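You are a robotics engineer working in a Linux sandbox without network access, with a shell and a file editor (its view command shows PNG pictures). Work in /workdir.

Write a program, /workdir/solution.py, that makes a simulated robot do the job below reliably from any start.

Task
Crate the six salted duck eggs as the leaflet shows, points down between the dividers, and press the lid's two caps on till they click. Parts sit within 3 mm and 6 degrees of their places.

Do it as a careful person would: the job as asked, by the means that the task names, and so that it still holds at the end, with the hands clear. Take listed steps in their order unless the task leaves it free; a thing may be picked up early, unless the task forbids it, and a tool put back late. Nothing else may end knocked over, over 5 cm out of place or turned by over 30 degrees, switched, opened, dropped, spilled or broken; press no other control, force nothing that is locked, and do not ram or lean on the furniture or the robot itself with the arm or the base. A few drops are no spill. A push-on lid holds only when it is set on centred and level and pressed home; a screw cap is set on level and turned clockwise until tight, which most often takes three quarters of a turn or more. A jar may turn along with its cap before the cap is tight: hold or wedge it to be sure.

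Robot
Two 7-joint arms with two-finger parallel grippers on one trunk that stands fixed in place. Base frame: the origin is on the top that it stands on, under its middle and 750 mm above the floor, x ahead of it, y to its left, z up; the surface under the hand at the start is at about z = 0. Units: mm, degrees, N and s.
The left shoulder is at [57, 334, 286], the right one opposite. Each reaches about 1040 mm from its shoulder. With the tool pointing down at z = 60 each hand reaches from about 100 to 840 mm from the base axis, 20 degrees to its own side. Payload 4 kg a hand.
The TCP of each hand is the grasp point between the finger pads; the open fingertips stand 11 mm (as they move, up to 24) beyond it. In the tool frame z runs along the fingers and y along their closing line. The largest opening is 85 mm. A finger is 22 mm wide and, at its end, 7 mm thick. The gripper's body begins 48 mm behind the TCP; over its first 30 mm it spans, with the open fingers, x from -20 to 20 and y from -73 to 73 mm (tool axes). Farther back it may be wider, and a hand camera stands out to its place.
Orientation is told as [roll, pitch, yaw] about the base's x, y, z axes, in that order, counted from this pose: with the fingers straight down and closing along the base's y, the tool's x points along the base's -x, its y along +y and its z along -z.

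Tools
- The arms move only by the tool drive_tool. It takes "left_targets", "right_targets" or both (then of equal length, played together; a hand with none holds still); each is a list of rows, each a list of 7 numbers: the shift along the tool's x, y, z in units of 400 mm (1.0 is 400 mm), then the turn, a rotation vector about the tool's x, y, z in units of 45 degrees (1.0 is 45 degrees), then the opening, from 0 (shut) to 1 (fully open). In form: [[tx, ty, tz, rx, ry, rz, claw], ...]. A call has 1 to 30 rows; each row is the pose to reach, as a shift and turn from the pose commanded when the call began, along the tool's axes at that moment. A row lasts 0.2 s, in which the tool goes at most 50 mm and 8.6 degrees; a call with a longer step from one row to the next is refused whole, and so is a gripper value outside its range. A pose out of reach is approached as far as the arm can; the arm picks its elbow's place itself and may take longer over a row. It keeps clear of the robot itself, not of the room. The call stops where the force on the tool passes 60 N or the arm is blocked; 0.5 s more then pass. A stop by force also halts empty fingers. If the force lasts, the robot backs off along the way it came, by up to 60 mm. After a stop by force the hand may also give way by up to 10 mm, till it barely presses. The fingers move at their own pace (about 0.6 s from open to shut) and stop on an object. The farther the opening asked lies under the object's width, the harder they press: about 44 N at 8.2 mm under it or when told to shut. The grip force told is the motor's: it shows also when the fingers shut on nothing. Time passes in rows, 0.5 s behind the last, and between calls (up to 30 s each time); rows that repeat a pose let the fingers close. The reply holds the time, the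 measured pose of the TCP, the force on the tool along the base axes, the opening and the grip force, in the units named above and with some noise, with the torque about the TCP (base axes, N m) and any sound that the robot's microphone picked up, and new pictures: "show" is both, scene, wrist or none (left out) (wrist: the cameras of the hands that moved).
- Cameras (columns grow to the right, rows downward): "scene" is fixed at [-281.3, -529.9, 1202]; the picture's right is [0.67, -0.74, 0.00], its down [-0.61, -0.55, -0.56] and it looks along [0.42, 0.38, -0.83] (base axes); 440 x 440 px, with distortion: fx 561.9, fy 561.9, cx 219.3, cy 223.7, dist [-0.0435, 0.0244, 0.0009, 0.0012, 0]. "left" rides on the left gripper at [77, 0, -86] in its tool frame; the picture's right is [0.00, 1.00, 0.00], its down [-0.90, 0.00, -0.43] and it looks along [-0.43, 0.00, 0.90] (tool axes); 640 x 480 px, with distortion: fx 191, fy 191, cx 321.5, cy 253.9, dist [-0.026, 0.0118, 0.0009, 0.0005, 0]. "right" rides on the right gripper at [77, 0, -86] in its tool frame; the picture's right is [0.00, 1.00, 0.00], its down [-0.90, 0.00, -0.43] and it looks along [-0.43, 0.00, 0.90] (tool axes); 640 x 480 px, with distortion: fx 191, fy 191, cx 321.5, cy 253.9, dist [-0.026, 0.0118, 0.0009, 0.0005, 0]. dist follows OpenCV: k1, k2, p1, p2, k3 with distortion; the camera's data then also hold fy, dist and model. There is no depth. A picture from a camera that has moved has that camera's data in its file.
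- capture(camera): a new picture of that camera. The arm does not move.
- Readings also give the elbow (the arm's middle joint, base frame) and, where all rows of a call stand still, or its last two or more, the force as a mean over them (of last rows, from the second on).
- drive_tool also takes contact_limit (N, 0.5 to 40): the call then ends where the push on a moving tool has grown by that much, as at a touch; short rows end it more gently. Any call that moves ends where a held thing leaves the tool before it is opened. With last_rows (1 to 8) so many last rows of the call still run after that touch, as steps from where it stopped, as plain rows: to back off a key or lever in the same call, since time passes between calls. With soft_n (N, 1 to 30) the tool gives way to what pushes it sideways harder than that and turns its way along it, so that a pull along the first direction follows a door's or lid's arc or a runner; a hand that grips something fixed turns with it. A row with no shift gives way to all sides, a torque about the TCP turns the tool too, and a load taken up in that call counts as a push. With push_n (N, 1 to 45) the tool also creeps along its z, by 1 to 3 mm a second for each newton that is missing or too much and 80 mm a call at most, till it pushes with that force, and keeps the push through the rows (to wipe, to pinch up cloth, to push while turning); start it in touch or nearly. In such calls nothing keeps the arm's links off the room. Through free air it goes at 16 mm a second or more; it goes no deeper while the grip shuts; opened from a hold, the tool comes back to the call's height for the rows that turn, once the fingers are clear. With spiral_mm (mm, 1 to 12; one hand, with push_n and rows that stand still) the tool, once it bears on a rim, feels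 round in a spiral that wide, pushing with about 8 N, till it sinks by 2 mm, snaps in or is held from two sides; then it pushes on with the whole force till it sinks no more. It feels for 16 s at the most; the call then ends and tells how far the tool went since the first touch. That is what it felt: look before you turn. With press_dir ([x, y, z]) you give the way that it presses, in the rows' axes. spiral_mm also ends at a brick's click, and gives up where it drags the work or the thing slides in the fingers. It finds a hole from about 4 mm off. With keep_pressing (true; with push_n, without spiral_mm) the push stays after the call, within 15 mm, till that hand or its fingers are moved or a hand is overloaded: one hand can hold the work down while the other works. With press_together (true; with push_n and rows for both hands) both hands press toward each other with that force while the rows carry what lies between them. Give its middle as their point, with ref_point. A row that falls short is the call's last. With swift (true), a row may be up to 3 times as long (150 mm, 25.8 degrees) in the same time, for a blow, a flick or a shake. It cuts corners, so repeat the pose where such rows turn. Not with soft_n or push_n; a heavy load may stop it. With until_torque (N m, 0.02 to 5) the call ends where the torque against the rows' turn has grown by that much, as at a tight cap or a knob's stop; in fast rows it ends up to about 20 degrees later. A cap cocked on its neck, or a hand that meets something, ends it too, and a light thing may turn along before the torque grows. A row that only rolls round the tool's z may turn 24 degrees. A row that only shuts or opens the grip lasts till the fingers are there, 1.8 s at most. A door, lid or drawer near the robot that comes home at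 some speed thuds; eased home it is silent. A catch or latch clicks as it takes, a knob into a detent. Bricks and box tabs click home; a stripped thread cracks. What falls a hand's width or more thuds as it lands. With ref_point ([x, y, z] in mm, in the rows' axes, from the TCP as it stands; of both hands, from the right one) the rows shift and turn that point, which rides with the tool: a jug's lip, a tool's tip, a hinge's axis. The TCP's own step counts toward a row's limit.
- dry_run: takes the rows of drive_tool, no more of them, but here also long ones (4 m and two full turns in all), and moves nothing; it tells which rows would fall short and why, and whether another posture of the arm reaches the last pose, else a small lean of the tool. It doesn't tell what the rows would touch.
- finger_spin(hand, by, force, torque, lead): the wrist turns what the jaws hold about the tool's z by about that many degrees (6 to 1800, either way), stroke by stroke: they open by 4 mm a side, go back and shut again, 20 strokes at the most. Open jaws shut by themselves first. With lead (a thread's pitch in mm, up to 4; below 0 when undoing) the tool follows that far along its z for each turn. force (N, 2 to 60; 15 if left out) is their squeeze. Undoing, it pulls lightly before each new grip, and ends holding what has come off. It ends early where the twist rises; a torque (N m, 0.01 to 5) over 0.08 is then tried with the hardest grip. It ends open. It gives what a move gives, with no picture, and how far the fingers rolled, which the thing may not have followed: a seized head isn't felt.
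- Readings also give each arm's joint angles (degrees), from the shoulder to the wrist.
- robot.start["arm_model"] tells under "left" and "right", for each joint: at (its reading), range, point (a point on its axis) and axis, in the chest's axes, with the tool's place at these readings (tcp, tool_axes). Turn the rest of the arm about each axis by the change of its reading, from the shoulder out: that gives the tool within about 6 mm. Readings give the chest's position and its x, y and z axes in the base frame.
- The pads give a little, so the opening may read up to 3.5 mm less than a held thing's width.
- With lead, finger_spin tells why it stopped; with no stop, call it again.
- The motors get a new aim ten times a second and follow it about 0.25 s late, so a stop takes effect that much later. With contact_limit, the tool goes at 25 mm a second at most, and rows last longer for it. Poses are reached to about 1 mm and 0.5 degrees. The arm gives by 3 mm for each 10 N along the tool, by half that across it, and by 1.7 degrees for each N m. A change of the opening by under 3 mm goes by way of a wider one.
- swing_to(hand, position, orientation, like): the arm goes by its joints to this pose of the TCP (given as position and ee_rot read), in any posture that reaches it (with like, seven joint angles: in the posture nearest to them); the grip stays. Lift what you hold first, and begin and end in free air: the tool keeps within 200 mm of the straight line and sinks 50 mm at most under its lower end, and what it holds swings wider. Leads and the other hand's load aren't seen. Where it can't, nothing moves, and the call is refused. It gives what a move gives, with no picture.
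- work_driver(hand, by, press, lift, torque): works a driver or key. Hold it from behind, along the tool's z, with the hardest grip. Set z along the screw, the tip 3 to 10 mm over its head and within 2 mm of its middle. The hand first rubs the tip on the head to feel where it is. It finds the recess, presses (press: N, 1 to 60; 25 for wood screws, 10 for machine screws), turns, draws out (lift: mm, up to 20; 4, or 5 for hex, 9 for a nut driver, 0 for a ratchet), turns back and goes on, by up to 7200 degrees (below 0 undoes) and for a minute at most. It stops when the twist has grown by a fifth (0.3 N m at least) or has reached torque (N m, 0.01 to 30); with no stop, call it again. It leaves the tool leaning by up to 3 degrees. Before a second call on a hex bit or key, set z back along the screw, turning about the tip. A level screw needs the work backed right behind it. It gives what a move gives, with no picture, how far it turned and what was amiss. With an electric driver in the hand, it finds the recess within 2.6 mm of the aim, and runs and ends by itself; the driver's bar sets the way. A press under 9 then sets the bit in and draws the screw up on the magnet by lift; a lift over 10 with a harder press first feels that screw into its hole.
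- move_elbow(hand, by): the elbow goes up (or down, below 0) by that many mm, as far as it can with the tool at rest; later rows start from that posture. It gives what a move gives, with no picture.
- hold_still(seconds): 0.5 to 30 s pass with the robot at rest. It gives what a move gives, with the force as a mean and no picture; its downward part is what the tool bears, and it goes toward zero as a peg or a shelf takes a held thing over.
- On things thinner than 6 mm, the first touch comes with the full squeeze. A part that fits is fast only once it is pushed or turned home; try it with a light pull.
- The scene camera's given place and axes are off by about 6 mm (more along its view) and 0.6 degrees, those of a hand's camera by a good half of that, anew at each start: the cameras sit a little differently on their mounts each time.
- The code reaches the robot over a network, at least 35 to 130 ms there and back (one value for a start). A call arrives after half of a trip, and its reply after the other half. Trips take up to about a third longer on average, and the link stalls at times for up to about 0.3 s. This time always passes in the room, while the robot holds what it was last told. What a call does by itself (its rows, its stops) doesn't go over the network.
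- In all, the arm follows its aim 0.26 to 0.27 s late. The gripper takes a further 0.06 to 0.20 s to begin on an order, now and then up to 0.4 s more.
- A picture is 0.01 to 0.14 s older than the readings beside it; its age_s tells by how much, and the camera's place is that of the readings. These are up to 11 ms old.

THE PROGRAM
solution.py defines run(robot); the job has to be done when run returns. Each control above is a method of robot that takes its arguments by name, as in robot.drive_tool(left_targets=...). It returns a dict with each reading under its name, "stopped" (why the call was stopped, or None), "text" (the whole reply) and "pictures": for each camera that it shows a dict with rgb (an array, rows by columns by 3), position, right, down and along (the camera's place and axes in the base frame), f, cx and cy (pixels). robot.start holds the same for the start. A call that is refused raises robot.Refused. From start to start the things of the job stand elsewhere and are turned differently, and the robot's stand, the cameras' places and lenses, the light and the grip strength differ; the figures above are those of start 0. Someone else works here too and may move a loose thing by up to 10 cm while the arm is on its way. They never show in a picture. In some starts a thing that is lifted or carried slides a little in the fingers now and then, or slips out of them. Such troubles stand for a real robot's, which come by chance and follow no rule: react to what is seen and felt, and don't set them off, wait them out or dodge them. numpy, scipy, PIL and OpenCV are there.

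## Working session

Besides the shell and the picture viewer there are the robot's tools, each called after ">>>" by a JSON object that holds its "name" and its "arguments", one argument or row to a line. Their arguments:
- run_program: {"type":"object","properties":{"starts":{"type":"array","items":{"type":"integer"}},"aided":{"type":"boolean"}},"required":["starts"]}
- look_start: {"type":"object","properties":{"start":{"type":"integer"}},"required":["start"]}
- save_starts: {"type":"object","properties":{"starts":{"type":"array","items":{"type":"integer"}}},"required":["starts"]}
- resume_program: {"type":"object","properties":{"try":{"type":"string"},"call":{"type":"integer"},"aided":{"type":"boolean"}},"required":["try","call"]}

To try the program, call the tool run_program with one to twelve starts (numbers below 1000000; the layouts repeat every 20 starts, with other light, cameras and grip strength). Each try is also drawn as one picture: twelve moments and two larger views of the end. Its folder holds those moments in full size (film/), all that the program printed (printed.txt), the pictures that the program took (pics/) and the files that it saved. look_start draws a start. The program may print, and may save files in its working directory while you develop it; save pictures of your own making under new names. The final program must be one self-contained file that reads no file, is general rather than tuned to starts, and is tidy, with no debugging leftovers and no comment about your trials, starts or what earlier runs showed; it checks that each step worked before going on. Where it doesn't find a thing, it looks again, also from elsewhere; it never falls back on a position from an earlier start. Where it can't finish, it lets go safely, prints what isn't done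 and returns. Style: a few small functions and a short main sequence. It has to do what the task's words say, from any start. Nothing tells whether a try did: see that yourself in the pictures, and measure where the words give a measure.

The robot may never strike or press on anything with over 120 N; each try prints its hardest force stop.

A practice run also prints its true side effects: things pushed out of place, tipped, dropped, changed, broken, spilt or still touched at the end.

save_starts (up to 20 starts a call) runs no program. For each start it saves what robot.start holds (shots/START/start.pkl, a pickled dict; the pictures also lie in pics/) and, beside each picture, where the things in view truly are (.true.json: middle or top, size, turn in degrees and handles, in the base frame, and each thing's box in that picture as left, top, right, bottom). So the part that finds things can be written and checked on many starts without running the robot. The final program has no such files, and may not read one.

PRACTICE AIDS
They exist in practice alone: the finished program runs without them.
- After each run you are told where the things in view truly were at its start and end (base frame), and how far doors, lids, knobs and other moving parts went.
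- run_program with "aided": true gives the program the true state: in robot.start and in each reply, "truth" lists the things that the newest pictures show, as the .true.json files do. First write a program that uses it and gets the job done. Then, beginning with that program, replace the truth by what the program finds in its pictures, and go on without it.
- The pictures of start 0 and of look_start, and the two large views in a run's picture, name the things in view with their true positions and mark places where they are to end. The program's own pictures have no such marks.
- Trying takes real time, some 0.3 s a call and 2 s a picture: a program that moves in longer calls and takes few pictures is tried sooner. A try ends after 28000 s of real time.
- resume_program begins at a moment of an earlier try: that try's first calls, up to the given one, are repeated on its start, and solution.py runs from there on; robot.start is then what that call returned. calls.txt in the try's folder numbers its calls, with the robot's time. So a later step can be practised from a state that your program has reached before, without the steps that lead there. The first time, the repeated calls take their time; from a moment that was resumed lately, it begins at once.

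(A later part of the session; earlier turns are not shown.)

```bash
cd /workdir; ls; ls src dev runs; cat src/a_geometry.py
```

```text
dev
pics
runs
shots
solution.py
src
start0
dev:
ba.py
core.py
geo.py
lib0.py
measure.py
measure2.py
mont.py
t1.py
t2.py
tri.py

runs:
002_start1
003_start0
004_start0
005_start0
006_start0

src:
a_geometry.py
b_vision.py
"""Crate six salted duck eggs: long divider, short dividers, eggs, lid, caps.

Every part is located by fitting its edges to the hand cameras' pictures. One hand
works while the other watches from the side. Poses are 4 x 4 matrices; mm, degrees, N.
"""
import itertools

import cv2
import numpy as np
from scipy import fft, ndimage
from scipy.spatial import ConvexHull
from scipy.spatial.transform import Rotation

inv, norm = np.linalg.inv, np.linalg.norm
BOTH = (-1, 1)


class Trouble(Exception):
    """A step did not work."""


# ---------------------------------------------------------------- poses

def pose(x=0.0, y=0.0, z=0.0, roll=0.0, pitch=0.0, yaw=0.0):
    frame = np.eye(4)
    frame[:3, :3] = Rotation.from_euler("xyz", [roll, pitch, yaw], degrees=True).as_matrix()
    frame[:3, 3] = x, y, z
    return frame


def numbers(frame):
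    """x, y, z, roll, pitch and yaw of a pose."""
    return np.r_[frame[:3, 3], Rotation.from_matrix(frame[:3, :3]).as_euler("xyz", degrees=True)]


def carry(frame, points):
    return np.asarray(points) @ frame[:3, :3].T + frame[:3, 3]


def raised(frame, by):
    return pose(z=by) @ frame


def heading(vector):
    return np.degrees(np.arctan2(vector[1], vector[0]))


def wrap(angle):
    return (angle + 180) % 360 - 180


def unit(vectors):
    return vectors / (norm(vectors, axis=-1, keepdims=True) + 1e-12)


def angle_between(a, b):
    return np.degrees(np.arccos(np.clip(a @ b, -1, 1)))


def distance(a, b):
    return norm(a[:3, 3] - b[:3, 3])


# ---------------------------------------------------------------- the parts' shapes

def line(a, b, step=4):
    """Rows of point and direction along a straight edge."""
    a, b = np.array(a, float), np.array(b, float)
    count = max(2, round(norm(b - a) / step))
    return np.array([np.r_[a + (b - a) * (k + 0.5) / count, unit(b - a)] for k in range(count)])


def polygon(corners):
    return np.vstack([line(a, b) for a, b in zip(corners, np.roll(corners, 1, axis=0))])


def rectangle(x0, x1, y0, y1, z):
    return polygon([(x0, y0, z), (x1, y0, z), (x1, y1, z), (x0, y1, z)])


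def circle(x, y, z, radius, count=24):
    a = np.linspace(0, 2 * np.pi, count, endpoint=False)
    return np.c_[x + radius * np.cos(a), y + radius * np.sin(a), z + 0 * a, -np.sin(a), np.cos(a), 0 * a]


def lathe(x, y, heights, radii):
    """Rows of point and outward normal on a body of revolution."""
    out = circle(0, 0, 0, 1, 72)[:, :3]
    return np.vstack([np.c_[(x, y, z) + r * out, unit(dz * out - (0, 0, dr))] for z, r, dz, dr
                      in zip(heights, radii, np.gradient(heights), np.gradient(radii))])


def box(x0, x1, y0, y1, z0, z1):
    return np.array(list(itertools.product((x0, x1), (y0, y1), (z0, z1))), float)


def drum(x, y, z0, z1, radius):
    return np.vstack([circle(x, y, z, radius, 12)[:, :3] for z in (z0, z1)])


class Shape:
    """Convex solids that hide what is behind them, sharp edges, and a smooth skin."""

    def __init__(self, solids, edges=(), skin=()):
        self.corners = np.vstack(solids)
        self.solids = [np.unique(ConvexHull(s).equations.round(4), axis=0) for s in solids]
        self.edges = np.vstack([np.zeros((0, 6)), *edges])
        self.skin = np.vstack([np.zeros((0, 6)), *skin])

    def outline(self, eye):
        """The edges and the skin's silhouette as seen from eye."""
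        sight = unit(self.skin[:, :3] - eye)
        rim = abs((sight * self.skin[:, 3:]).sum(1)) < 0.045
        return np.vstack([self.edges, np.c_[self.skin[rim, :3], np.cross(sight[rim], self.skin[rim, 3:])]])

    def hides(self, eye, points):
        hidden = np.zeros(len(points), bool)
        for planes in self.solids:
            rate = (points - eye) @ planes[:, :3].T + 1e-9
            meet = -(planes[:, :3] @ eye + planes[:, 3] + 0.3) / rate
            hidden |= np.where(rate < 0, meet, 0).max(1) < np.where(rate > 0, meet, 1).min(1)
        return hidden


POST_X, POST_TOP, RIM, FLOOR, SLOT_X, BOARD_TOP = 98, 101, 41, 9, 29, 8
SEATS = [(x, y) for x in (-58, 0, 58) for y in (-29.5, 29.5)]


def crate_shape():
    solids = [box(86 * s, 110 * s, -65, 65, 0, 40.6) for s in BOTH]
    solids += [box(-110, 110, 57 * s, 65 * s, 0, 40.6) for s in BOTH]
    solids += [drum(POST_X * s, 0, RIM, POST_TOP, 5) for s in BOTH]
    edges = [rectangle(-109.8, 109.8, -64.8, 64.8, 40.6), rectangle(-86.2, 86.2, -57.2, 57.2, 40.6)]
    edges += [circle(x, y, 25.1, 21.5) for x, y in SEATS]
    return Shape(solids, edges, [lathe(POST_X * s, 0, np.arange(46, 97, 4.0), np.full(13, 5.0)) for s in BOTH])


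def lid_shape():
    solids, edges = [box(-40, 40, -7, 7, 45, 70), box(-87, 87, -8, 8, 40, 45)], []
    for s in BOTH:
        solids += [box(-108.6, 108.6, 18.2 * s, 43.7 * s, 40, 45), drum(POST_X * s, 0, 0, 46, 12),
                   box(87.2 * s, 108.6 * s, -64.7, 64.7, -3, 39.7)]
        edges += [rectangle(-108.6, 108.6, 18.2 * s, 43.7 * s, 45), line((-86, 7.9 * s, 45), (86, 7.9 * s, 45)),
                  circle(POST_X * s, 0, 46.2, 12), circle(POST_X * s, 0, 46.2, 5.5)]
        for t in BOTH:
            edges.append(polygon([(x * s, 64.7 * t, z) for x, z in ((87.2, 0), (108.6, 0), (108.6, 39.7), (87.2, 39.7))]))
            edges += [line((x * s, 45 * t, 39.7), (x * s, 64.7 * t, 39.7)) for x in (87.2, 108.6)]
            edges += [line((x * s, 12 * t, 0), (x * s, 64.7 * t, 0)) for x in (87.2, 108.6)]
    return Shape(solids, edges)


def divider_shape(half, notches, side):
    """A plate about its middle, notched half way from above (side 1) or from below (-1)."""
    stops = [-half] + [x + 2.5 * s for x in notches for s in BOTH] + [half]
    teeth = list(zip(stops[::2], stops[1::2]))
    profile = [(half, -19), (-half, -19)] + [p for a, b in teeth for p in ((a, 0), (a, 19), (b, 19), (b, 0))]
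    edges = [polygon([(x, 1.9 * s, z * side) for x, z in profile]) for s in BOTH]
    edges += [line((x, -1, z * side), (x, 1, z * side)) for x, z in profile if z]
    solids = [box(-half, half, -2, 2, -19 * side, 0)] + [box(a, b, -2, 2, -19, 19) for a, b in teeth]
    return Shape(solids, edges)


def board_shape():
    edges = [polygon([(-135, -160, 7.6), (135, -160, 7.6), (135, 152, 7.6), (-135, 152, 7.6)]),
             rectangle(-135, 135, 152, 159.7, 29.6)]
    return Shape([box(-135, 135, 152, 160, 0, 29.6)], edges)


def egg_shape(taper=0.1):
    t = -np.cos(np.linspace(0, np.pi, 49))
    skin = lathe(0, 0, 31 * t, 22.4 * np.sqrt(1 - t * t) * (1 + taper * t))
    return Shape([skin.reshape(49, 72, 6)[::6, ::6, :3].reshape(-1, 3)], skin=[skin[144:-144]])


def cap_shape():
    return Shape([drum(0, 0, -10, 10, 11.5)], [circle(0, 0, 9.6, 11.2, 36), circle(0, 0, -10, 11.5, 36)],
                 [lathe(0, 0, np.arange(-8, 9, 2.0), np.full(9, 11.5))])


def fingertip(gap):
    """How far the fingertips stand beyond the TCP."""
    return np.interp(gap, [0, 23, 45, 60, 85], [24, 24, 21.7, 18.6, 11])


def gripper_shape(gap):
    half, tip = gap / 2, fingertip(gap)
    solids = [box(-18, 18, -22, 22, 49, 80), box(-33, 33, -38, 38, 76, 320)]
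    for s in BOTH:
        solids.append(box(-12.5, 12.5, (half - 0.5) * s, (half + 10) * s, -tip - 1.5, 40 - tip))
        solids.append(np.vstack([box(-9, 9, (half + 6) * s, (half + 15) * s, 14 - tip, 30 - tip),
                                 box(-20, 20, (half - 0.5) * s, (half + 32) * s, 40 - tip, 60 - tip),
                                 box(-20, 20, 6 * s, 50 * s, 72, 90)]))
    return Shape(solids)
```

```bash
cd /workdir; cat src/b_vision.py; cat dev/core.py; cat dev/lib0.py; cat solution.py
```

```text
# ---------------------------------------------------------------- seeing

CELL = 2.5
TABLE = np.mgrid[60:620:CELL, -600:600:CELL].transpose(1, 2, 0)


class View:
    """A picture, its camera's pose, and the (shape, pose) pairs of the hands that block it."""

    def __init__(self, picture, mount, hands):
        self.picture, self.hands = picture, hands
        self.camera = pose(*picture["position"])
        axes = np.transpose([picture[key] for key in ("right", "down", "along")])
        self.camera[:3, :3] = Rotation.from_matrix(axes).as_matrix()
        self.camera = self.camera @ mount
        self.rgb = cv2.GaussianBlur(np.float32(picture["rgb"]), (0, 0), 0.8)
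        grey = self.rgb.mean(2, keepdims=True)
        self.vivid = (2 * self.rgb - grey) * (120 / max(20, np.percentile(grey, 75)))

    def project(self, points):
        """Pixels of base-frame points; what is behind the camera lands outside the picture."""
        local = carry(inv(self.camera), points)
        x, y = (np.clip(local[..., k] / np.maximum(local[..., 2], 1e-3), -3, 3) for k in (0, 1))
        lens, r = self.picture, x * x + y * y
        k1, k2, p1, p2, k3 = lens.get("dist", np.zeros(5))
        gain = 1 + r * (k1 + r * (k2 + r * k3))
        x, y = x * gain + 2 * p1 * x * y + p2 * (r + 2 * x * x), y * gain + p1 * (r + 2 * y * y) + 2 * p2 * x * y
        return np.stack([lens["f"] * x + lens["cx"], lens.get("fy", lens["f"]) * y + lens["cy"]], -1)

    def shows(self, points, blockers=()):
        pixels = self.project(points)
        seen = ((pixels > 4) & (pixels < np.array(self.rgb.shape[1::-1]) - 5)).all(1)
        for shape, frame in [*self.hands, *blockers]:
            back = inv(frame)
            seen[seen] = ~shape.hides(carry(back, self.camera[:3, 3]), carry(back, points[seen]))
        return seen

    def plan(self, image, height):
        """The image laid flat on the level plane at that height, and where it is valid."""
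        points = np.dstack([TABLE, np.full(TABLE.shape[:2], height)])
        seen = self.shows(points[::4, ::4].reshape(-1, 3)).reshape(points[::4, ::4, 0].shape)
        return sample(image, self.project(points)), np.kron(ndimage.binary_erosion(seen), np.ones((4, 4)))

    def edge_peaks(self, pixels, normals, offsets):
        """Strength, 0 to 1, of the edges that cross each normal at each offset."""
        tangents = normals[:, None, ::-1] * (1, -1)
        spots = pixels[:, None] + normals[:, None] * offsets[:, None]

        def slope(step, side):
            return norm(sum(sample(self.vivid, spots + k * side + step) - sample(self.vivid, spots + k * side - step)
                            for k in (-1, 0, 1)), axis=2) / 3

        across, along = slope(0.75 * normals[:, None], tangents), slope(0.75 * tangents, normals[:, None])
        strength = np.maximum(across - 1.5 * along, 0) ** 2
        peak = across >= ndimage.maximum_filter1d(across, 7, axis=1, mode="constant", cval=np.inf)
        return peak * strength / (strength + 36)


def sample(image, pixels):
    return cv2.remap(image, np.float32(pixels), None, cv2.INTER_CUBIC, borderMode=cv2.BORDER_REPLICATE)


def edge_evidence(view, shape, frame, pivot, blockers, offsets):
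    """For each visible outline point: the edges near it, and how far it moves across itself
    for a step of the thing about pivot (six columns) and of the camera (six more)."""
    outline = shape.outline(carry(inv(frame), view.camera[:3, 3]))
    outline = outline[view.shows(carry(frame, outline[:, :3]), [(shape, frame), *blockers])]
    if len(outline) == 0:
        return np.zeros((0, len(offsets))), np.zeros((0, 12))
    points = carry(frame, outline[:, :3])
    pixels = view.project(points)
    normals = unit(view.project(carry(frame, outline[:, :3] + 0.1 * outline[:, 3:])) - pixels)[:, ::-1] * (1, -1)
    steps = [about @ pose(*step) @ inv(about) for about, size in ((pivot, 0.01), (view.camera, -0.01))
             for step in np.eye(6) * size]
    rates = [((view.project(carry(step, points)) - pixels) * normals).sum(1) * 100 for step in steps]
    return view.edge_peaks(pixels, normals, offsets), np.transpose(rates)


def best_step(peaks, rates, offsets, spread, moved):
    """The step that lays the outline on the most edges: random trials, then least squares."""
    trials = np.random.default_rng(0).normal(size=(1500, 12)) * spread * np.linspace(0, 1.2, 1500)[:, None]
    blurred = ndimage.gaussian_filter1d(ndimage.maximum_filter1d(peaks, 5, axis=1), 3, axis=1, mode="constant")
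    bins = np.clip(np.rint((trials @ rates.T - offsets[0]) * 4), 0, len(offsets) - 1).astype(int)
    step = trials[blurred[np.arange(len(peaks)), bins].sum(1).argmax()]
    for width in (2, 1.5, 1, 1, 0.7, 0.7, 0.7):
        nearness = peaks * np.exp(-0.5 * ((offsets - (rates @ step)[:, None]) / width) ** 2)
        weight, scaled = nearness.max(1), rates * spread
        pull = scaled.T @ (weight * offsets[nearness.argmax(1)]) - moved / np.maximum(spread, 1e-9)
        step = spread * np.linalg.solve(scaled.T * weight @ scaled + np.eye(12), pull)
    return step, weight.sum() / max(len(weight), 25)


def fit(views, shape, frame, spread, blockers=(), pivot=None, camera_spread=(0,) * 6):
    """Refine a pose that is unsure by spread (about pivot). Returns the pose, the share of the
    outline that lies on edges, and the correction that was made to the views' cameras."""
    spread, moved, mount = np.r_[spread, camera_spread], np.zeros(12), np.eye(4)
    pivot = frame if pivot is None else pivot
    for reach in (14, 5, 3):
        offsets = np.arange(-reach, reach + 0.1, 0.25)
        evidence = [edge_evidence(view, shape, frame, pivot, blockers, offsets) for view in views]
        step, score = best_step(*map(np.vstack, zip(*evidence)), offsets, spread, moved)
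        moved += step
        frame, pivot = pivot @ pose(*step[:6]) @ inv(pivot) @ frame, pivot @ pose(*step[:6])
        mount = mount @ pose(*step[6:])
        for view in views:
            view.camera = view.camera @ pose(*step[6:])
    return frame, score, mount


def summits(scores, count):
    """Indices of the highest local maxima of a map of the table."""
    cells = np.argwhere((scores == ndimage.maximum_filter(scores, 7)) & (scores > 0))
    return sorted(map(tuple, cells), key=lambda cell: -scores[cell])[:count]


def search_edges(view, shape, rest, height, count=4):
    """Likely poses of a thing that rests so, from its level edges at that height."""
    plan, valid = view.plan(view.vivid, height)
    dx, dy = np.gradient(cv2.GaussianBlur(plan, (0, 0), 0.8), axis=(0, 1))
    field = ((dx + 1j * dy) ** 2).sum(2)
    spectrum = fft.fft2(np.complex64(field * valid / (abs(field) + 60)))
    points, ways = carry(rest, shape.edges[:, :3]), shape.edges[:, 3:] @ rest[:3, :3].T
    level = (abs(points[:, 2] - height) < 2) & (abs(ways[:, 2]) < 0.1)
    places, ways = points[level] @ (1, 1j, 0) / CELL, ways[level] @ (1, 1j, 0)
    yaws, scores = np.arange(-180, 0, 2.5), []
    for turn in np.exp(1j * np.radians(yaws)):
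        stencil, cells = np.zeros_like(spectrum), np.round(places * turn)
        stencil[cells.real.astype(int), cells.imag.astype(int)] = -(ways * turn) ** 2
        scores.append(fft.ifft2(spectrum * fft.fft2(stencil).conj()).real)
    best = np.argmax(scores, 0)
    return [pose(*TABLE[cell], yaw=yaws[best[cell]]) @ rest for cell in summits(np.max(scores, 0), count)]

import glob,pickle,json,time
for f in sorted(glob.glob('/workdir/src/*.py')): exec(compile(open(f).read(),f,'exec'))
def load(f): return pickle.load(open(sorted(glob.glob(f))[0],'rb'))
def pkview(f,mount=np.eye(4)):
    p=load(f); H=np.eye(4);H[:3,:3]=p['R']@np.diag([-1,1,-1]);H[:3,3]=p['tcp']
    return View(p,mount,[(gripper_shape(p['gap']),H)])
def draw(view,things,Z=1.4,mask=False):
    im=cv2.resize(np.ascontiguousarray(view.picture['rgb'][:,:,::-1]),None,fx=Z,fy=Z,interpolation=cv2.INTER_CUBIC)
    for s,T in things:
        o=s.outline(carry(inv(T),view.camera[:3,3])); P=carry(T,o[:,:3]); ok=view.shows(P,things)
        for q in view.project(P[ok]): cv2.circle(im,tuple(np.round((q+.5)*Z-.5).astype(int).tolist()),1,(0,255,0),-1)
    if mask:
        g=np.mgrid[-2:2:.02,-1.5:1.5:.02].reshape(2,-1).T; P=carry(view.camera,np.c_[g,np.ones(len(g))]*400)
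        for q in view.project(P[~view.shows(P)]): cv2.circle(im,tuple(np.round((q+.5)*Z-.5).astype(int).tolist()),0,(255,0,255),-1)
    return im
def sheet(ims,cols,out='/workdir/pics/a.png'):
    ims=list(ims)
    while len(ims)%cols: ims.append(ims[0]*0)
    cv2.imwrite(out,np.vstack([np.hstack(ims[i:i+cols]) for i in range(0,len(ims),cols)]))
np.set_printoptions(precision=2,suppress=True,linewidth=170)
import pickle, json
import numpy as np, cv2
from scipy.spatial.transform import Rotation as Rot
DOWN = np.diag([-1.0, 1.0, -1.0])
def ori(yaw=0, pitch=0, roll=0):
    return Rot.from_euler("xyz", [roll, pitch, yaw], degrees=True).as_matrix() @ DOWN
CAM = np.array([77., 0, -86])
N = [0]
class Arm:
    def __init__(s, robot, name):
        s.robot, s.name = robot, name
        s.read(robot.start); s.cp, s.cR = s.p.copy(), s.R.copy(); s.claw = min(1, s.gap/85)
    def read(s, r):
        n = s.name
        s.r = r
        s.p = np.array(r[n+"_position"], float)
        s.R = Rot.from_euler("xyz", r[n+"_ee_rot"], degrees=True).as_matrix() @ DOWN
        s.gap = r[n+"_finger_gap"]; s.F = np.array(r[n+"_contact_force"])
    def go(s, p=None, R=None, gap=None, step=45, turn=8, hold=0, verbose=False, **kw):
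        p = s.cp if p is None else np.array(p, float); R = s.cR if R is None else R
        if gap is not None: s.claw = float(np.clip(gap/85, 0, 1))
        while True:
            d = s.cR.T @ (p - s.cp); rv = Rot.from_matrix(s.cR.T @ R).as_rotvec(degrees=True)
            n = max(1, int(np.ceil(max(np.linalg.norm(d)/step, np.linalg.norm(rv)/turn))))
            m = min(n, 30-hold)
            rows = [[*map(float, d*k/n/400), *map(float, rv*k/n/45), s.claw] for k in range(1, m+1)]
            rows += [rows[-1]]*hold
            r = s.robot.drive_tool(**{s.name+"_targets": rows}, **kw)
            s.read(r)
            if verbose: print(r["text"])
            s.cp = s.cp + s.cR @ d*m/n; s.cR = s.cR @ Rot.from_rotvec(rv*m/n, degrees=True).as_matrix()
            print(f"{s.name} t={r['t']} want", np.round(s.cp,1), "got", s.p, r[s.name+"_ee_rot"], "F", s.F, "gap", s.gap, r[s.name+"_finger_force"], "stop", r["stopped"], [int(a) for a in r[s.name+"_joint angles"]])
            if r["stopped"] or kw.get("push_n") or kw.get("soft_n") or np.linalg.norm(s.p-s.cp)>8:
                if not verbose: print("   >>", [l for l in r["text"].split("\n") if not l.startswith(("left_","right_","chest","t:"))])
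                s.cp, s.cR = s.p.copy(), s.R.copy()
                return r
            if m == n: return r
    def snap(s, tag=""):
        r = s.robot.capture(camera=s.name)
        pic = r["pictures"][s.name]
        pic["truth"] = r.get("truth"); pic["tcp"] = s.p; pic["R"] = s.R; pic["gap"]=s.gap
        pickle.dump(pic, open(f"v{N[0]:02d}_{s.name}_{tag}.pkl", "wb")); N[0] += 1
        return pic
    def cam_at(s, c, R, **kw):
        return s.go(np.array(c, float) - R @ CAM, R, **kw)
import pickle, json
import numpy as np, cv2
from scipy.spatial.transform import Rotation as Rot
DOWN = np.diag([-1.0, 1.0, -1.0])
def ori(yaw=0, pitch=0, roll=0):
    return Rot.from_euler("xyz", [roll, pitch, yaw], degrees=True).as_matrix() @ DOWN
CAM = np.array([77., 0, -86])
N = [0]
class Arm:
    def __init__(s, robot, name):
        s.robot, s.name = robot, name
        s.read(robot.start); s.cp, s.cR = s.p.copy(), s.R.copy(); s.claw = min(1, s.gap/85)
    def read(s, r):
        n = s.name
        s.r = r
        s.p = np.array(r[n+"_position"], float)
        s.R = Rot.from_euler("xyz", r[n+"_ee_rot"], degrees=True).as_matrix() @ DOWN
        s.gap = r[n+"_finger_gap"]; s.F = np.array(r[n+"_contact_force"])
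    def go(s, p=None, R=None, gap=None, step=45, turn=8, hold=0, verbose=False, **kw):
        p = s.cp if p is None else np.array(p, float); R = s.cR if R is None else R
        if gap is not None: s.claw = float(np.clip(gap/85, 0, 1))
        while True:
            d = s.cR.T @ (p - s.cp); rv = Rot.from_matrix(s.cR.T @ R).as_rotvec(degrees=True)
            n = max(1, int(np.ceil(max(np.linalg.norm(d)/step, np.linalg.norm(rv)/turn))))
            m = min(n, 30-hold)
            rows = [[*map(float, d*k/n/400), *map(float, rv*k/n/45), s.claw] for k in range(1, m+1)]
            rows += [rows[-1]]*hold
            r = s.robot.drive_tool(**{s.name+"_targets": rows}, **kw)
            s.read(r)
            if verbose: print(r["text"])
            s.cp = s.cp + s.cR @ d*m/n; s.cR = s.cR @ Rot.from_rotvec(rv*m/n, degrees=True).as_matrix()
            print(f"{s.name} t={r['t']} want", np.round(s.cp,1), "got", s.p, r[s.name+"_ee_rot"], "F", s.F, "gap", s.gap, r[s.name+"_finger_force"], "stop", r["stopped"], [int(a) for a in r[s.name+"_joint angles"]])
            if r["stopped"] or kw.get("push_n") or kw.get("soft_n") or np.linalg.norm(s.p-s.cp)>8:
                if not verbose: print("   >>", [l for l in r["text"].split("\n") if not l.startswith(("left_","right_","chest","t:"))])
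                s.cp, s.cR = s.p.copy(), s.R.copy()
                return r
            if m == n: return r
    def snap(s, tag=""):
        r = s.robot.capture(camera=s.name)
        pic = r["pictures"][s.name]
        pic["truth"] = r.get("truth"); pic["tcp"] = s.p; pic["R"] = s.R; pic["gap"]=s.gap
        pickle.dump(pic, open(f"v{N[0]:02d}_{s.name}_{tag}.pkl", "wb")); N[0] += 1
        return pic
    def cam_at(s, c, R, **kw):
        return s.go(np.array(c, float) - R @ CAM, R, **kw)
def extra(r): return [l for l in r["text"].split("\n") if not l.startswith(("left_","right_","chest","t:"))]
def show(A, r, tag):
    A.read(r); A.cp, A.cR = A.p.copy(), A.R.copy()
    print(tag, r["t"], A.p, r[A.name+"_ee_rot"], [int(a) for a in r[A.name+"_joint angles"]], r[A.name+"_elbow"], extra(r))
def go(A, p, R, **kw):
    A.cp, A.cR = A.p.copy(), A.R.copy()
    return A.go(p, R, **kw)
def run(robot):
    L, A = Arm(robot, "left"), Arm(robot, "right")
    go(L, [380, 420, 220], ori(0))
    go(A, [330, -330, 210], ori(0))
    show(A, robot.move_elbow(hand="right", by=200), "ELBOW")
    show(A, robot.swing_to(hand="right", position=[330, -330, 210], orientation=[0, 0, -90], like=[0, 0, 0, 120, 0, 60, 90]), "SWING")
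    go(A, [281, 41, 150], ori(-94))
    for z in (120, 120, 120, 110, 105, 100, 100, 100, 70):
        go(A, [281, 41, z], ori(-94), step=10)
    for dx, dy in ((0.5, 0), (0.5, 0), (-0.5, 0), (-0.5, 0), (0, .5), (0, .5), (0, -.5), (0, -.5)):
        go(A, [281+dx, 41+dy, 70], ori(-94))
    go(A, [281, 41, 150], ori(-94))
    go(A, [281, 41, 150], ori(-4))
    go(A, [281, 41, 150], ori(30))
    go(A, [281, 41, 150], ori(-94))
    go(A, [281, 41, 150], ori(-184))
    go(A, [281, 41, 150], ori(-270))
    go(A, [250, -179, 150], ori(-270, 25))
    go(A, [200, -179, 100], ori(-270, 25), gap=20); A.snap("d")
    go(A, [200, -280, 100], ori(-270, 35)); A.snap("d")
    go(A, [250, -179, 150], ori(-270, 25))
    go(A, [281, 41, 170], ori(-184, 35))
    go(A, [281, 41, 170], ori(-90, 0))
    go(A, [420, -30, 150], ori(-90), gap=85)
    for g in (85, 45, 23, 4, 0):
        go(A, [420, -30, 35], ori(-90), gap=g, hold=3)
        r = go(A, [420, -30, 0], ori(-90), step=2, contact_limit=3)
    print({k: v for k, v in r.items() if k not in ("pictures", "truth", "text")})
    go(A, [420, -30, 150], ori(-90), gap=20)
    go(A, [350, -330, 150], ori(-90))
    go(A, [300, -345, 150], ori(-90, 38))
    go(A, [200, -345, 100], ori(-90, 38)); A.snap("d")
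    go(A, [200, -345, 80], ori(-90, 38)); A.snap("d")
    robot.capture(camera="scene")
```

View /workdir/start0/pics/000_scene.png

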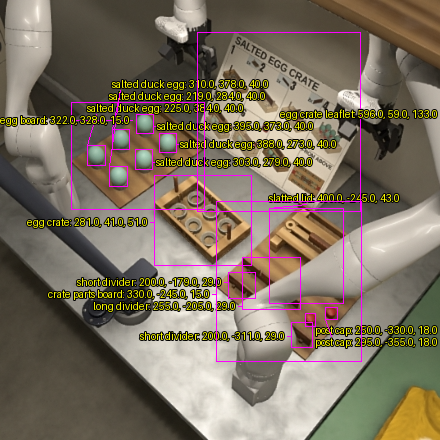

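```bash
cd /workdir; cat runs/006_start0/printed.txt | cut -c1-330; ls runs/006_start0 runs/005_start0 runs/004_start0 runs/003_start0; cat shots/0/pics/*scene.true.json | head -c 5000
```

```text
left t=1.6 want [380. 420. 220.] got [377.9 419.7 220.6] [-0.2, -0.2, 0.1] F [ 0.2  0.5 -0.4] gap 85.3 0.0 stop None [-73, 33, -85, 112, 36, 68, 154]
right t=3.4 want [ 330. -330.  210.] got [ 329.6 -329.   210.7] [0.1, -0.3, -0.1] F [ 0.4  0.4 -0.8] gap 85.1 0.2 stop None [114, -49, 68, 125, 45, 80, 115]
ELBOW 6.0 [ 330.1 -328.7  211. ] [0.0, 0.0, -0.1] [98, -10, 91, 125, 13, 54, 165] [82.9, -399.2, 699.5] ['right hand out of reach, approached as far as the arm can: row 1']
SWING 11.2 [ 330.3 -330.2  209.6] [-0.2, 0.1, -89.8] [5, 2, 6, 124, 0, 53, 91] [77.1, -333.2, 705.1] []
right t=14.3 want [281.  41. 150.] got [284.8  40.7 148.2] [0.1, 0.1, -94.0] F [ 0.3 -0.1 -0.2] gap 85.1 0.0 stop None [51, 27, -10, 102, 6, 50, 21]
right t=16.3 want [281.  41. 120.] got [279.3  42.1 122.1] [0.1, 0.1, -93.9] F [ 0.5 -0.5 -1. ] gap 85.1 0.0 stop None [52, 30, -10, 104, 7, 45, 19]
right t=17.0 want [281.  41. 120.] got [281.3  40.4 119.8] [-0.3, -0.2, -94.4] F [-0.4  0.7  0.3] gap 85.1 0.0 stop None [51, 30, -10, 104, 7, 45, 19]
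right t=17.8 want [281.  41. 120.] got [281.2  41.7 119.3] [0.5, -0.3, -93.9] F [ 0.1 -0.1  0.1] gap 85.1 0.1 stop None [52, 30, -10, 104, 7, 45, 19]
right t=18.6 want [281.  41. 110.] got [280.8  40.9 110.9] [0.1, 0.1, -93.9] F [ 0.8 -0.1 -0.2] gap 85.1 0.0 stop None [51, 31, -10, 105, 7, 43, 19]
right t=19.4 want [281.  41. 105.] got [281.1  41.  104.3] [0.1, 0.1, -93.9] F [ 0.4 -0.2 -0.3] gap 85.1 0.0 stop None [52, 31, -10, 105, 8, 42, 19]
right t=20.2 want [281.  41. 100.] got [280.5  40.9 100.3] [-0.3, 0.1, -94.4] F [ 0.3  0.  -0.3] gap 85.1 0.0 stop None [51, 32, -10, 106, 7, 42, 19]
right t=20.9 want [281.  41. 100.] got [280.5  40.8 100.4] [-0.3, 0.1, -93.9] F [-0.6  0.5  0.1] gap 85.1 0.1 stop None [51, 32, -10, 106, 7, 42, 19]
right t=21.7 want [281.  41. 100.] got [281.5  41.1  99.1] [0.1, -0.2, -93.9] F [ 0.3  0.  -0.4] gap 85.1 0.1 stop None [52, 32, -10, 105, 8, 42, 19]
right t=22.9 want [281.  41.  70.] got [280.2  40.1  70.3] [0.0, -0.3, -93.9] F [0.3 0.2 0.1] gap 85.1 0.1 stop None [52, 35, -9, 107, 9, 37, 18]
right t=23.7 want [281.5  41.   70. ] got [282.   41.2  70. ] [0.0, 0.4, -93.9] F [0.4 0.5 0. ] gap 85.1 0.1 stop None [52, 35, -9, 107, 9, 37, 19]
right t=24.5 want [281.5  41.   70. ] got [281.   41.   70.1] [0.1, -0.2, -94.4] F [ 0.  -0.8 -0.5] gap 85.1 0.1 stop None [52, 35, -9, 107, 9, 37, 18]
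right t=25.2 want [280.5  41.   70. ] got [281.   41.5  69.4] [0.0, -0.3, -93.9] F [ 0.3  0.2 -0.5] gap 85.1 0.0 stop None [52, 35, -9, 107, 9, 37, 18]
right t=26.0 want [280.5  41.   70. ] got [281.1  41.5  69.6] [0.0, 0.5, -93.9] F [-0.3  0.4  0.9] gap 85.1 0.1 stop None [52, 35, -9, 107, 9, 36, 18]
right t=26.8 want [281.   41.5  70. ] got [280.8  41.1  69.5] [0.0, -0.3, -93.9] F [-0.1  0.2  0. ] gap 85.1 0.1 stop None [52, 35, -9, 107, 9, 37, 18]
right t=27.6 want [281.   41.5  70. ] got [280.6  41.4  70.7] [0.0, 0.5, -93.9] F [-1.4  0.  -0.2] gap 85.1 0.0 stop None [52, 35, -9, 107, 9, 37, 18]
right t=28.4 want [281.   40.5  70. ] got [281.2  40.7  70.7] [0.0, -0.3, -94.4] F [-0.4  0.  -0.6] gap 85.1 0.2 stop None [52, 35, -9, 107, 9, 38, 18]
right t=29.1 want [281.   40.5  70. ] got [280.3  40.   69.4] [0.0, -0.3, -93.9] F [-0.4 -0.2  0.1] gap 85.1 0.0 stop None [52, 35, -9, 107, 9, 37, 18]
right t=30.3 want [281.  41. 150.] got [281.4  43.4 150.6] [0.0, 0.3, -93.9] F [-0.7  0.  -0.1] gap 85.1 0.1 stop None [50, 27, -11, 102, 6, 50, 20]
right t=33.3 want [281.  41. 150.] got [281.   39.  150.4] [0.0, 0.1, -3.9] F [-0.6  0.  -0.1] gap 85.1 0.1 stop None [34, 31, -35, 102, 22, 53, 96]
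right t=34.9 want [281.  41. 150.] got [281.4  40.7 149.5] [0.2, 0.0, 30.0] F [-1.   0.2 -0.5] gap 85.1 0.0 stop None [29, 34, -44, 101, 28, 55, 124]
right t=38.6 want [281.  41. 150.] got [280.6  41.  150. ] [0.0, -0.1, -94.4] F [-0.8  0.  -0.1] gap 85.1 0.0 stop None [51, 27, -10, 102, 6, 50, 20]
right t=41.6 want [281.  41. 150.] got [280.9  40.5 149.9] [0.0, 0.2, 176.2] F [-0.1  0.3 -1.4] gap 85.1 0.2 stop None [67, 26, 11, 103, -6, 50, -56]
right t=44.4 want [281.  41. 150.] got [281.5  41.1 149.7] [-0.1, 0.0, 90.0] F [-0.4  0.1  1.4] gap 85.1 0.1 stop None [83, 29, 34, 103, -20, 53, -129]
right t=46.0 want [ 250. -179.  150.] got [ 251.3 -178.2  151.8] [0.1, 24.8, 90.4] F [ 1.2  0.9 -0.5] gap 85.1 0.0 stop None [88, 24, 43, 122, 0, 57, -135]
right t=47.5 want [ 200. -179.  100.] got [ 198.4 -178.5   98.9] [-0.1, 25.5, 89.8] F [0.6 0.7 1.3] gap 20.3 0.0 stop None [93, 29, 39, 130, -5, 47, -140]
right t=48.8 want [ 200. -280.  100.] got [ 198.4 -279.9   99. ] [0.2, 34.7, 89.8] F [ 0.6  0.6 -0.2] gap 20.3 0.0 stop None [90, 32, 43, 140, 1, 41, -137]
right t=50.2 want [ 250. -179.  150.] got [ 251.5 -178.8  152.5] [0.0, 25.1, 90.3] F [ 0.7 -0.3  0.3] gap 20.3 0.0 stop None [89, 24, 44, 122, 0, 57, -135]
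right t=53.2 want [281.  41. 170.] got [281.   39.6 169. ] [0.1, 35.0, 176.0] F [ 0.4  0.6 -0.4] gap 20.3 0.1 stop None [106, 28, 31, 115, 32, 40, -107]
right t=56.4 want [281.  41. 170.] got [281.1  41.  168.9] [0.0, 0.3, -89.9] F [-0.7 -0.1  0.7] gap 20.3 0.0 stop None [38, 28, -30, 100, 16, 54, 15]
right t=57.8 want [420. -30. 150.] got [419.7 -31.4 150. ] [-0.2, -0.2, -90.0] F [-0.5 -0.1 -0.6] gap 85.0 0.0 stop None [21, 34, -27, 94, 18, 55, 34]
right t=59.5 want [420. -30.  35.] got [420.2 -29.5  33.3] [0.3, -0.1, -90.1] F [ 0.1  0.2 -0.5] gap 85.0 0.1 stop None [25, 44, -21, 101, 25, 38, 28]
right t=63.0 want [420. -30.  -0.] got [420.9 -28.7  11. ] [0.2, -0.1, -90.0] F [ 0.6 -0.1 -0.2] gap 85.0 0.1 stop stopped in row 15 (right hand): the force on the tool changed by as much as was asked; the commanded pose now lies on the row's line, as far along as the tool got [26, 47, -20, 101, 26, 36, 27]
   >> ["right joints allow a turn about the tool's z of: [280.0, -180.0]", "stopped in row 15 (right hand): the force on the tool changed by as much as was asked; the commanded pose now lies on the row's line, as far along as the tool got"]
right t=64.4 want [420. -30.  35.] got [420.  -30.1  36.2] [-0.1, 0.3, -90.0] F [-0.7  0.2 -0.3] gap 45.2 0.1 stop None [25, 44, -22, 101, 24, 39, 29]
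right t=66.8 want [420. -30.   0.] got [420.4 -30.6  21.7] [-0.1, 0.2, -90.0] F [ 0.2 -0.7  0.5] gap 45.2 0.0 stop stopped in row 9 (right hand): the force on the tool changed by as much as was asked; the commanded pose now lies on the row's line, as far along as the tool got [25, 46, -21, 101, 25, 37, 28]
   >> ["right joints allow a turn about the tool's z of: [280.0, -180.0]", "stopped in row 9 (right hand): the force on the tool changed by as much as was asked; the commanded pose now lies on the row's line, as far along as the tool got"]
right t=68.2 want [420. -30.  35.] got [420.7 -30.4  34.8] [0.2, -0.2, -90.0] F [0.3 0.  0. ] gap 23.1 0.0 stop None [25, 44, -21, 100, 25, 39, 28]
right t=70.3 want [420. -30.   0.] got [419.5 -29.6  24. ] [0.1, -0.2, -90.0] F [ 0.1 -0.1  0.5] gap 23.1 0.4 stop stopped in row 8 (right hand): the force on the tool changed by as much as was asked; the commanded pose now lies on the row's line, as far along as the tool got [26, 45, -21, 101, 25, 37, 28]
   >> ["right joints allow a turn about the tool's z of: [280.0, -180.0]", "stopped in row 8 (right hand): the force on the tool changed by as much as was asked; the commanded pose now lies on the row's line, as far along as the tool got"]
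right t=71.7 want [420. -30.  35.] got [419.2 -30.2  35.3] [-0.2, 0.2, -90.0] F [0.3 0.9 0.7] gap 4.9 0.0 stop None [25, 44, -22, 101, 24, 39, 29]
right t=73.9 want [420. -30.   0.] got [420.1 -29.4  24.1] [-0.2, 0.2, -90.0] F [-0.1 -1.3  0.8] gap 4.9 0.2 stop stopped in row 8 (right hand): the force on the tool changed by as much as was asked; the commanded pose now lies on the row's line, as far along as the tool got [25, 46, -21, 101, 25, 37, 28]
   >> ["right joints allow a turn about the tool's z of: [280.0, -180.0]", "stopped in row 8 (right hand): the force on the tool changed by as much as was asked; the commanded pose now lies on the row's line, as far along as the tool got"]
right t=75.3 want [420. -30.  35.] got [420.5 -30.5  35.4] [0.1, -0.3, -90.0] F [0.2 0.  0. ] gap 0.1 35.2 stop None [25, 44, -22, 100, 24, 39, 28]
right t=77.4 want [420. -30.   0.] got [419.9 -29.7  24. ] [0.1, -0.3, -90.0] F [ 0.  -0.2  1.1] gap 0.1 35.6 stop stopped in row 8 (right hand): the force on the tool changed by as much as was asked; the commanded pose now lies on the row's line, as far along as the tool got [26, 45, -21, 101, 25, 38, 28]
   >> ["right joints allow a turn about the tool's z of: [280.0, -180.0]", "stopped in row 8 (right hand): the force on the tool changed by as much as was asked; the commanded pose now lies on the row's line, as far along as the tool got"]
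{'stopped': "stopped in row 8 (right hand): the force on the tool changed by as much as was asked; the commanded pose now lies on the row's line, as far along as the tool got", 't': 77.4, 'left_position': [378.4, 419.1, 220.9], 'left_ee_rot': [0.0, -0.1, 0.1], 'left_contact_force': [0.2, -1.2, 0.0], 'left_torque': [-0.02, -0.03,
right t=78.6 want [420. -30. 150.] got [421.1 -31.4 148.8] [0.2, 0.4, -89.9] F [ 0.6 -0.2 -0.2] gap 20.0 0.0 stop None [21, 34, -28, 95, 18, 54, 34]
right t=80.5 want [ 350. -330.  150.] got [ 347.4 -330.8  152.7] [-0.3, 0.1, -90.2] F [-0.1 -0.2  0. ] gap 20.0 0.1 stop None [-25, 13, -29, 126, 9, 42, 79]
right t=82.2 want [ 300. -345.  150.] got [ 301.5 -343.9  149.7] [0.3, 37.8, -89.8] F [-0.2 -0.5  0.3] gap 20.0 0.0 stop None [-76, 33, -48, 127, -11, 49, 127]
right t=83.6 want [ 200. -345.  100.] got [ 200.  -345.2  101.2] [-0.4, 38.1, -90.3] F [-0.5 -0.1  0.8] gap 20.0 0.1 stop None [-87, 36, -42, 141, -3, 38, 137]
right t=84.4 want [ 200. -345.   80.] got [ 199.5 -344.2   79.2] [-0.1, 37.8, -90.0] F [-0.1 -0.1 -0.6] gap 20.0 0.1 stop None [-84, 41, -39, 142, 0, 32, 136]
runs/003_start0:
calls.txt
film
film.png
pics
printed.txt
solution.py
v00_left_leaf.pkl
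v01_left_leaf.pkl
v02_left_leaf.pkl
v03_left_leaf.pkl
v04_left_leaf.pkl
v05_left_leaf.pkl
v06_left_crate.pkl
v07_left_crate.pkl
v08_left_eggs.pkl
v09_left_eggs.pkl
v10_right_leaf.pkl
v11_right_leaf.pkl
v12_right_parts.pkl
v13_right_lid.pkl
v14_right_lid.pkl
v15_right_div.pkl

runs/004_start0:
calls.txt
film
film.png
pics
printed.txt
solution.py
v00_right_crate.pkl
v01_right_crate.pkl
v02_right_crate.pkl
v03_right_crate.pkl
v04_right_crate.pkl
v05_right_crate.pkl
v06_right_crate.pkl
v07_right_crate.pkl
v08_right_crate.pkl
v09_right_crate.pkl
v10_right_crate.pkl
v11_right_lid.pkl
v12_right_lid.pkl
v13_right_lid.pkl
v14_right_div.pkl
v15_right_div.pkl
v16_right_div.pkl
v17_right_lid.pkl
v18_left_eggs.pkl
v19_left_eggs.pkl
v20_left_grip.pkl
v21_left_grip.pkl
v22_left_grip.pkl
v23_left_grip.pkl
v24_left_crate.pkl
v25_left_crate.pkl
v26_left_crate.pkl
v27_left_crate.pkl
v28_left_crate.pkl

runs/005_start0:
calls.txt
film
film.png
pics
printed.txt
solution.py
v00_right_crate.pkl
v01_right_crate.pkl
v02_right_crate.pkl
v03_right_crate.pkl
v04_right_crate.pkl
v05_right_crate.pkl
v06_right_crate.pkl
v07_right_crate.pkl
v08_right_crate.pkl
v09_right_crate.pkl
v10_right_crate.pkl
v11_right_lid.pkl
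v12_right_lid.pkl
v13_right_div.pkl
v14_right_div.pkl
v15_right_div.pkl
v16_right_div.pkl
v17_right_lid.pkl
v18_right_lid.pkl
v19_right_lid.pkl
v20_left_other.pkl
v21_left_other.pkl
v22_left_other.pkl
v23_left_other.pkl

runs/006_start0:
calls.txt
film
film.png
pics
printed.txt
solution.py
v00_right_d.pkl
v01_right_d.pkl
v02_right_d.pkl
v03_right_d.pkl
{"time_s": 0.0, "things": [{"name": "egg crate", "centre": [281.0, 41.0, 51.0], "size": [220.0, 130.0, 101.0], "yaw": -94.0, "tilt": 0, "foot_top_z": [0.0, 101.0], "box": [154, 175, 251, 265]}, {"name": "salted duck egg", "centre": [225.0, 384.0, 40.0], "size": [45.0, 45.0, 62.0], "yaw": -94.0, "tilt": 0, "foot_top_z": [9.0, 71.0], "box": [87, 145, 105, 165]}, {"name": "salted duck egg", "centre": [219.0, 284.0, 40.0], "size": [45.0, 45.0, 62.0], "yaw": -94.0, "tilt": 0, "foot_top_z": [9.0, 71.0], "box": [109, 166, 127, 186]}, {"name": "salted duck egg", "centre": [310.0, 378.0, 40.0], "size": [45.0, 45.0, 62.0], "yaw": -94.0, "tilt": 0, "foot_top_z": [9.0, 71.0], "box": [112, 129, 129, 149]}, {"name": "salted duck egg", "centre": [303.0, 279.0, 40.0], "size": [45.0, 45.0, 62.0], "yaw": -94.0, "tilt": 0, "foot_top_z": [9.0, 71.0], "box": [135, 149, 152, 169]}, {"name": "salted duck egg", "centre": [395.0, 373.0, 40.0], "size": [45.0, 45.0, 62.0], "yaw": -94.0, "tilt": 0, "foot_top_z": [9.0, 71.0], "box": [136, 114, 153, 133]}, {"name": "salted duck egg", "centre": [388.0, 273.0, 40.0], "size": [45.0, 45.0, 62.0], "yaw": -94.0, "tilt": 0, "foot_top_z": [9.0, 71.0], "box": [159, 133, 176, 152]}, {"name": "long divider", "centre": [255.0, -205.0, 29.0], "size": [170.0, 4.0, 38.0], "yaw": -90.0, "tilt": 0, "foot_top_z": [10.0, 48.0], "box": [242, 257, 300, 309]}, {"name": "short divider", "centre": [200.0, -179.0, 29.0], "size":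 [4.0, 112.0, 38.0], "yaw": 0.0, "tilt": 0, "foot_top_z": [10.0, 48.0], "box": [228, 272, 255, 298]}, {"name": "short divider", "centre": [200.0, -311.0, 29.0], "size": [4.0, 112.0, 38.0], "yaw": 0.0, "tilt": 0, "foot_top_z": [10.0, 48.0], "box": [291, 322, 312, 347]}, {"name": "slatted lid", "centre": [400.0, -245.0, 43.0], "size": [220.0, 130.0, 70.0], "yaw": -90.0, "tilt": 0, "foot_top_z": [8.0, 78.0], "box": [269, 208, 343, 303]}, {"name": "post cap", "centre": [250.0, -330.0, 18.0], "size": [23.0, 23.0, 20.0], "yaw": -90.0, "tilt": 0, "foot_top_z": [8.0, 28.0], "box": [305, 313, 315, 326]}, {"name": "post cap", "centre": [295.0, -355.0, 18.0], "size": [23.0, 23.0, 20.0], "yaw": -90.0, "tilt": 0, "foot_top_z": [8.0, 28.0], "box": [325, 307, 337, 319]}, {"name": "egg crate leaflet", "centre": [596.0, 59.0, 133.0], "size": [420.0, 193.0, 265.0], "yaw": -90.0, "tilt": 0, "foot_top_z": [0.0, 265.0], "box": [197, 32, 360, 211]}, {"name": "egg board", "centre": [322.0, 328.0, 15.0], "size": [220.0, 300.0, 30.0], "yaw": -94.0, "tilt": 0, "foot_top_z": [0.0, 30.0], "box": [71, 102, 204, 209]}, {"name": "crate parts board", "centre": [330.0, -245.0, 15.0], "size": [270.0, 320.0, 30.0], "yaw": -90.0, "tilt": 0, "foot_top_z": [0.0, 30.0], "box": [216, 201, 361, 361]}]}
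```

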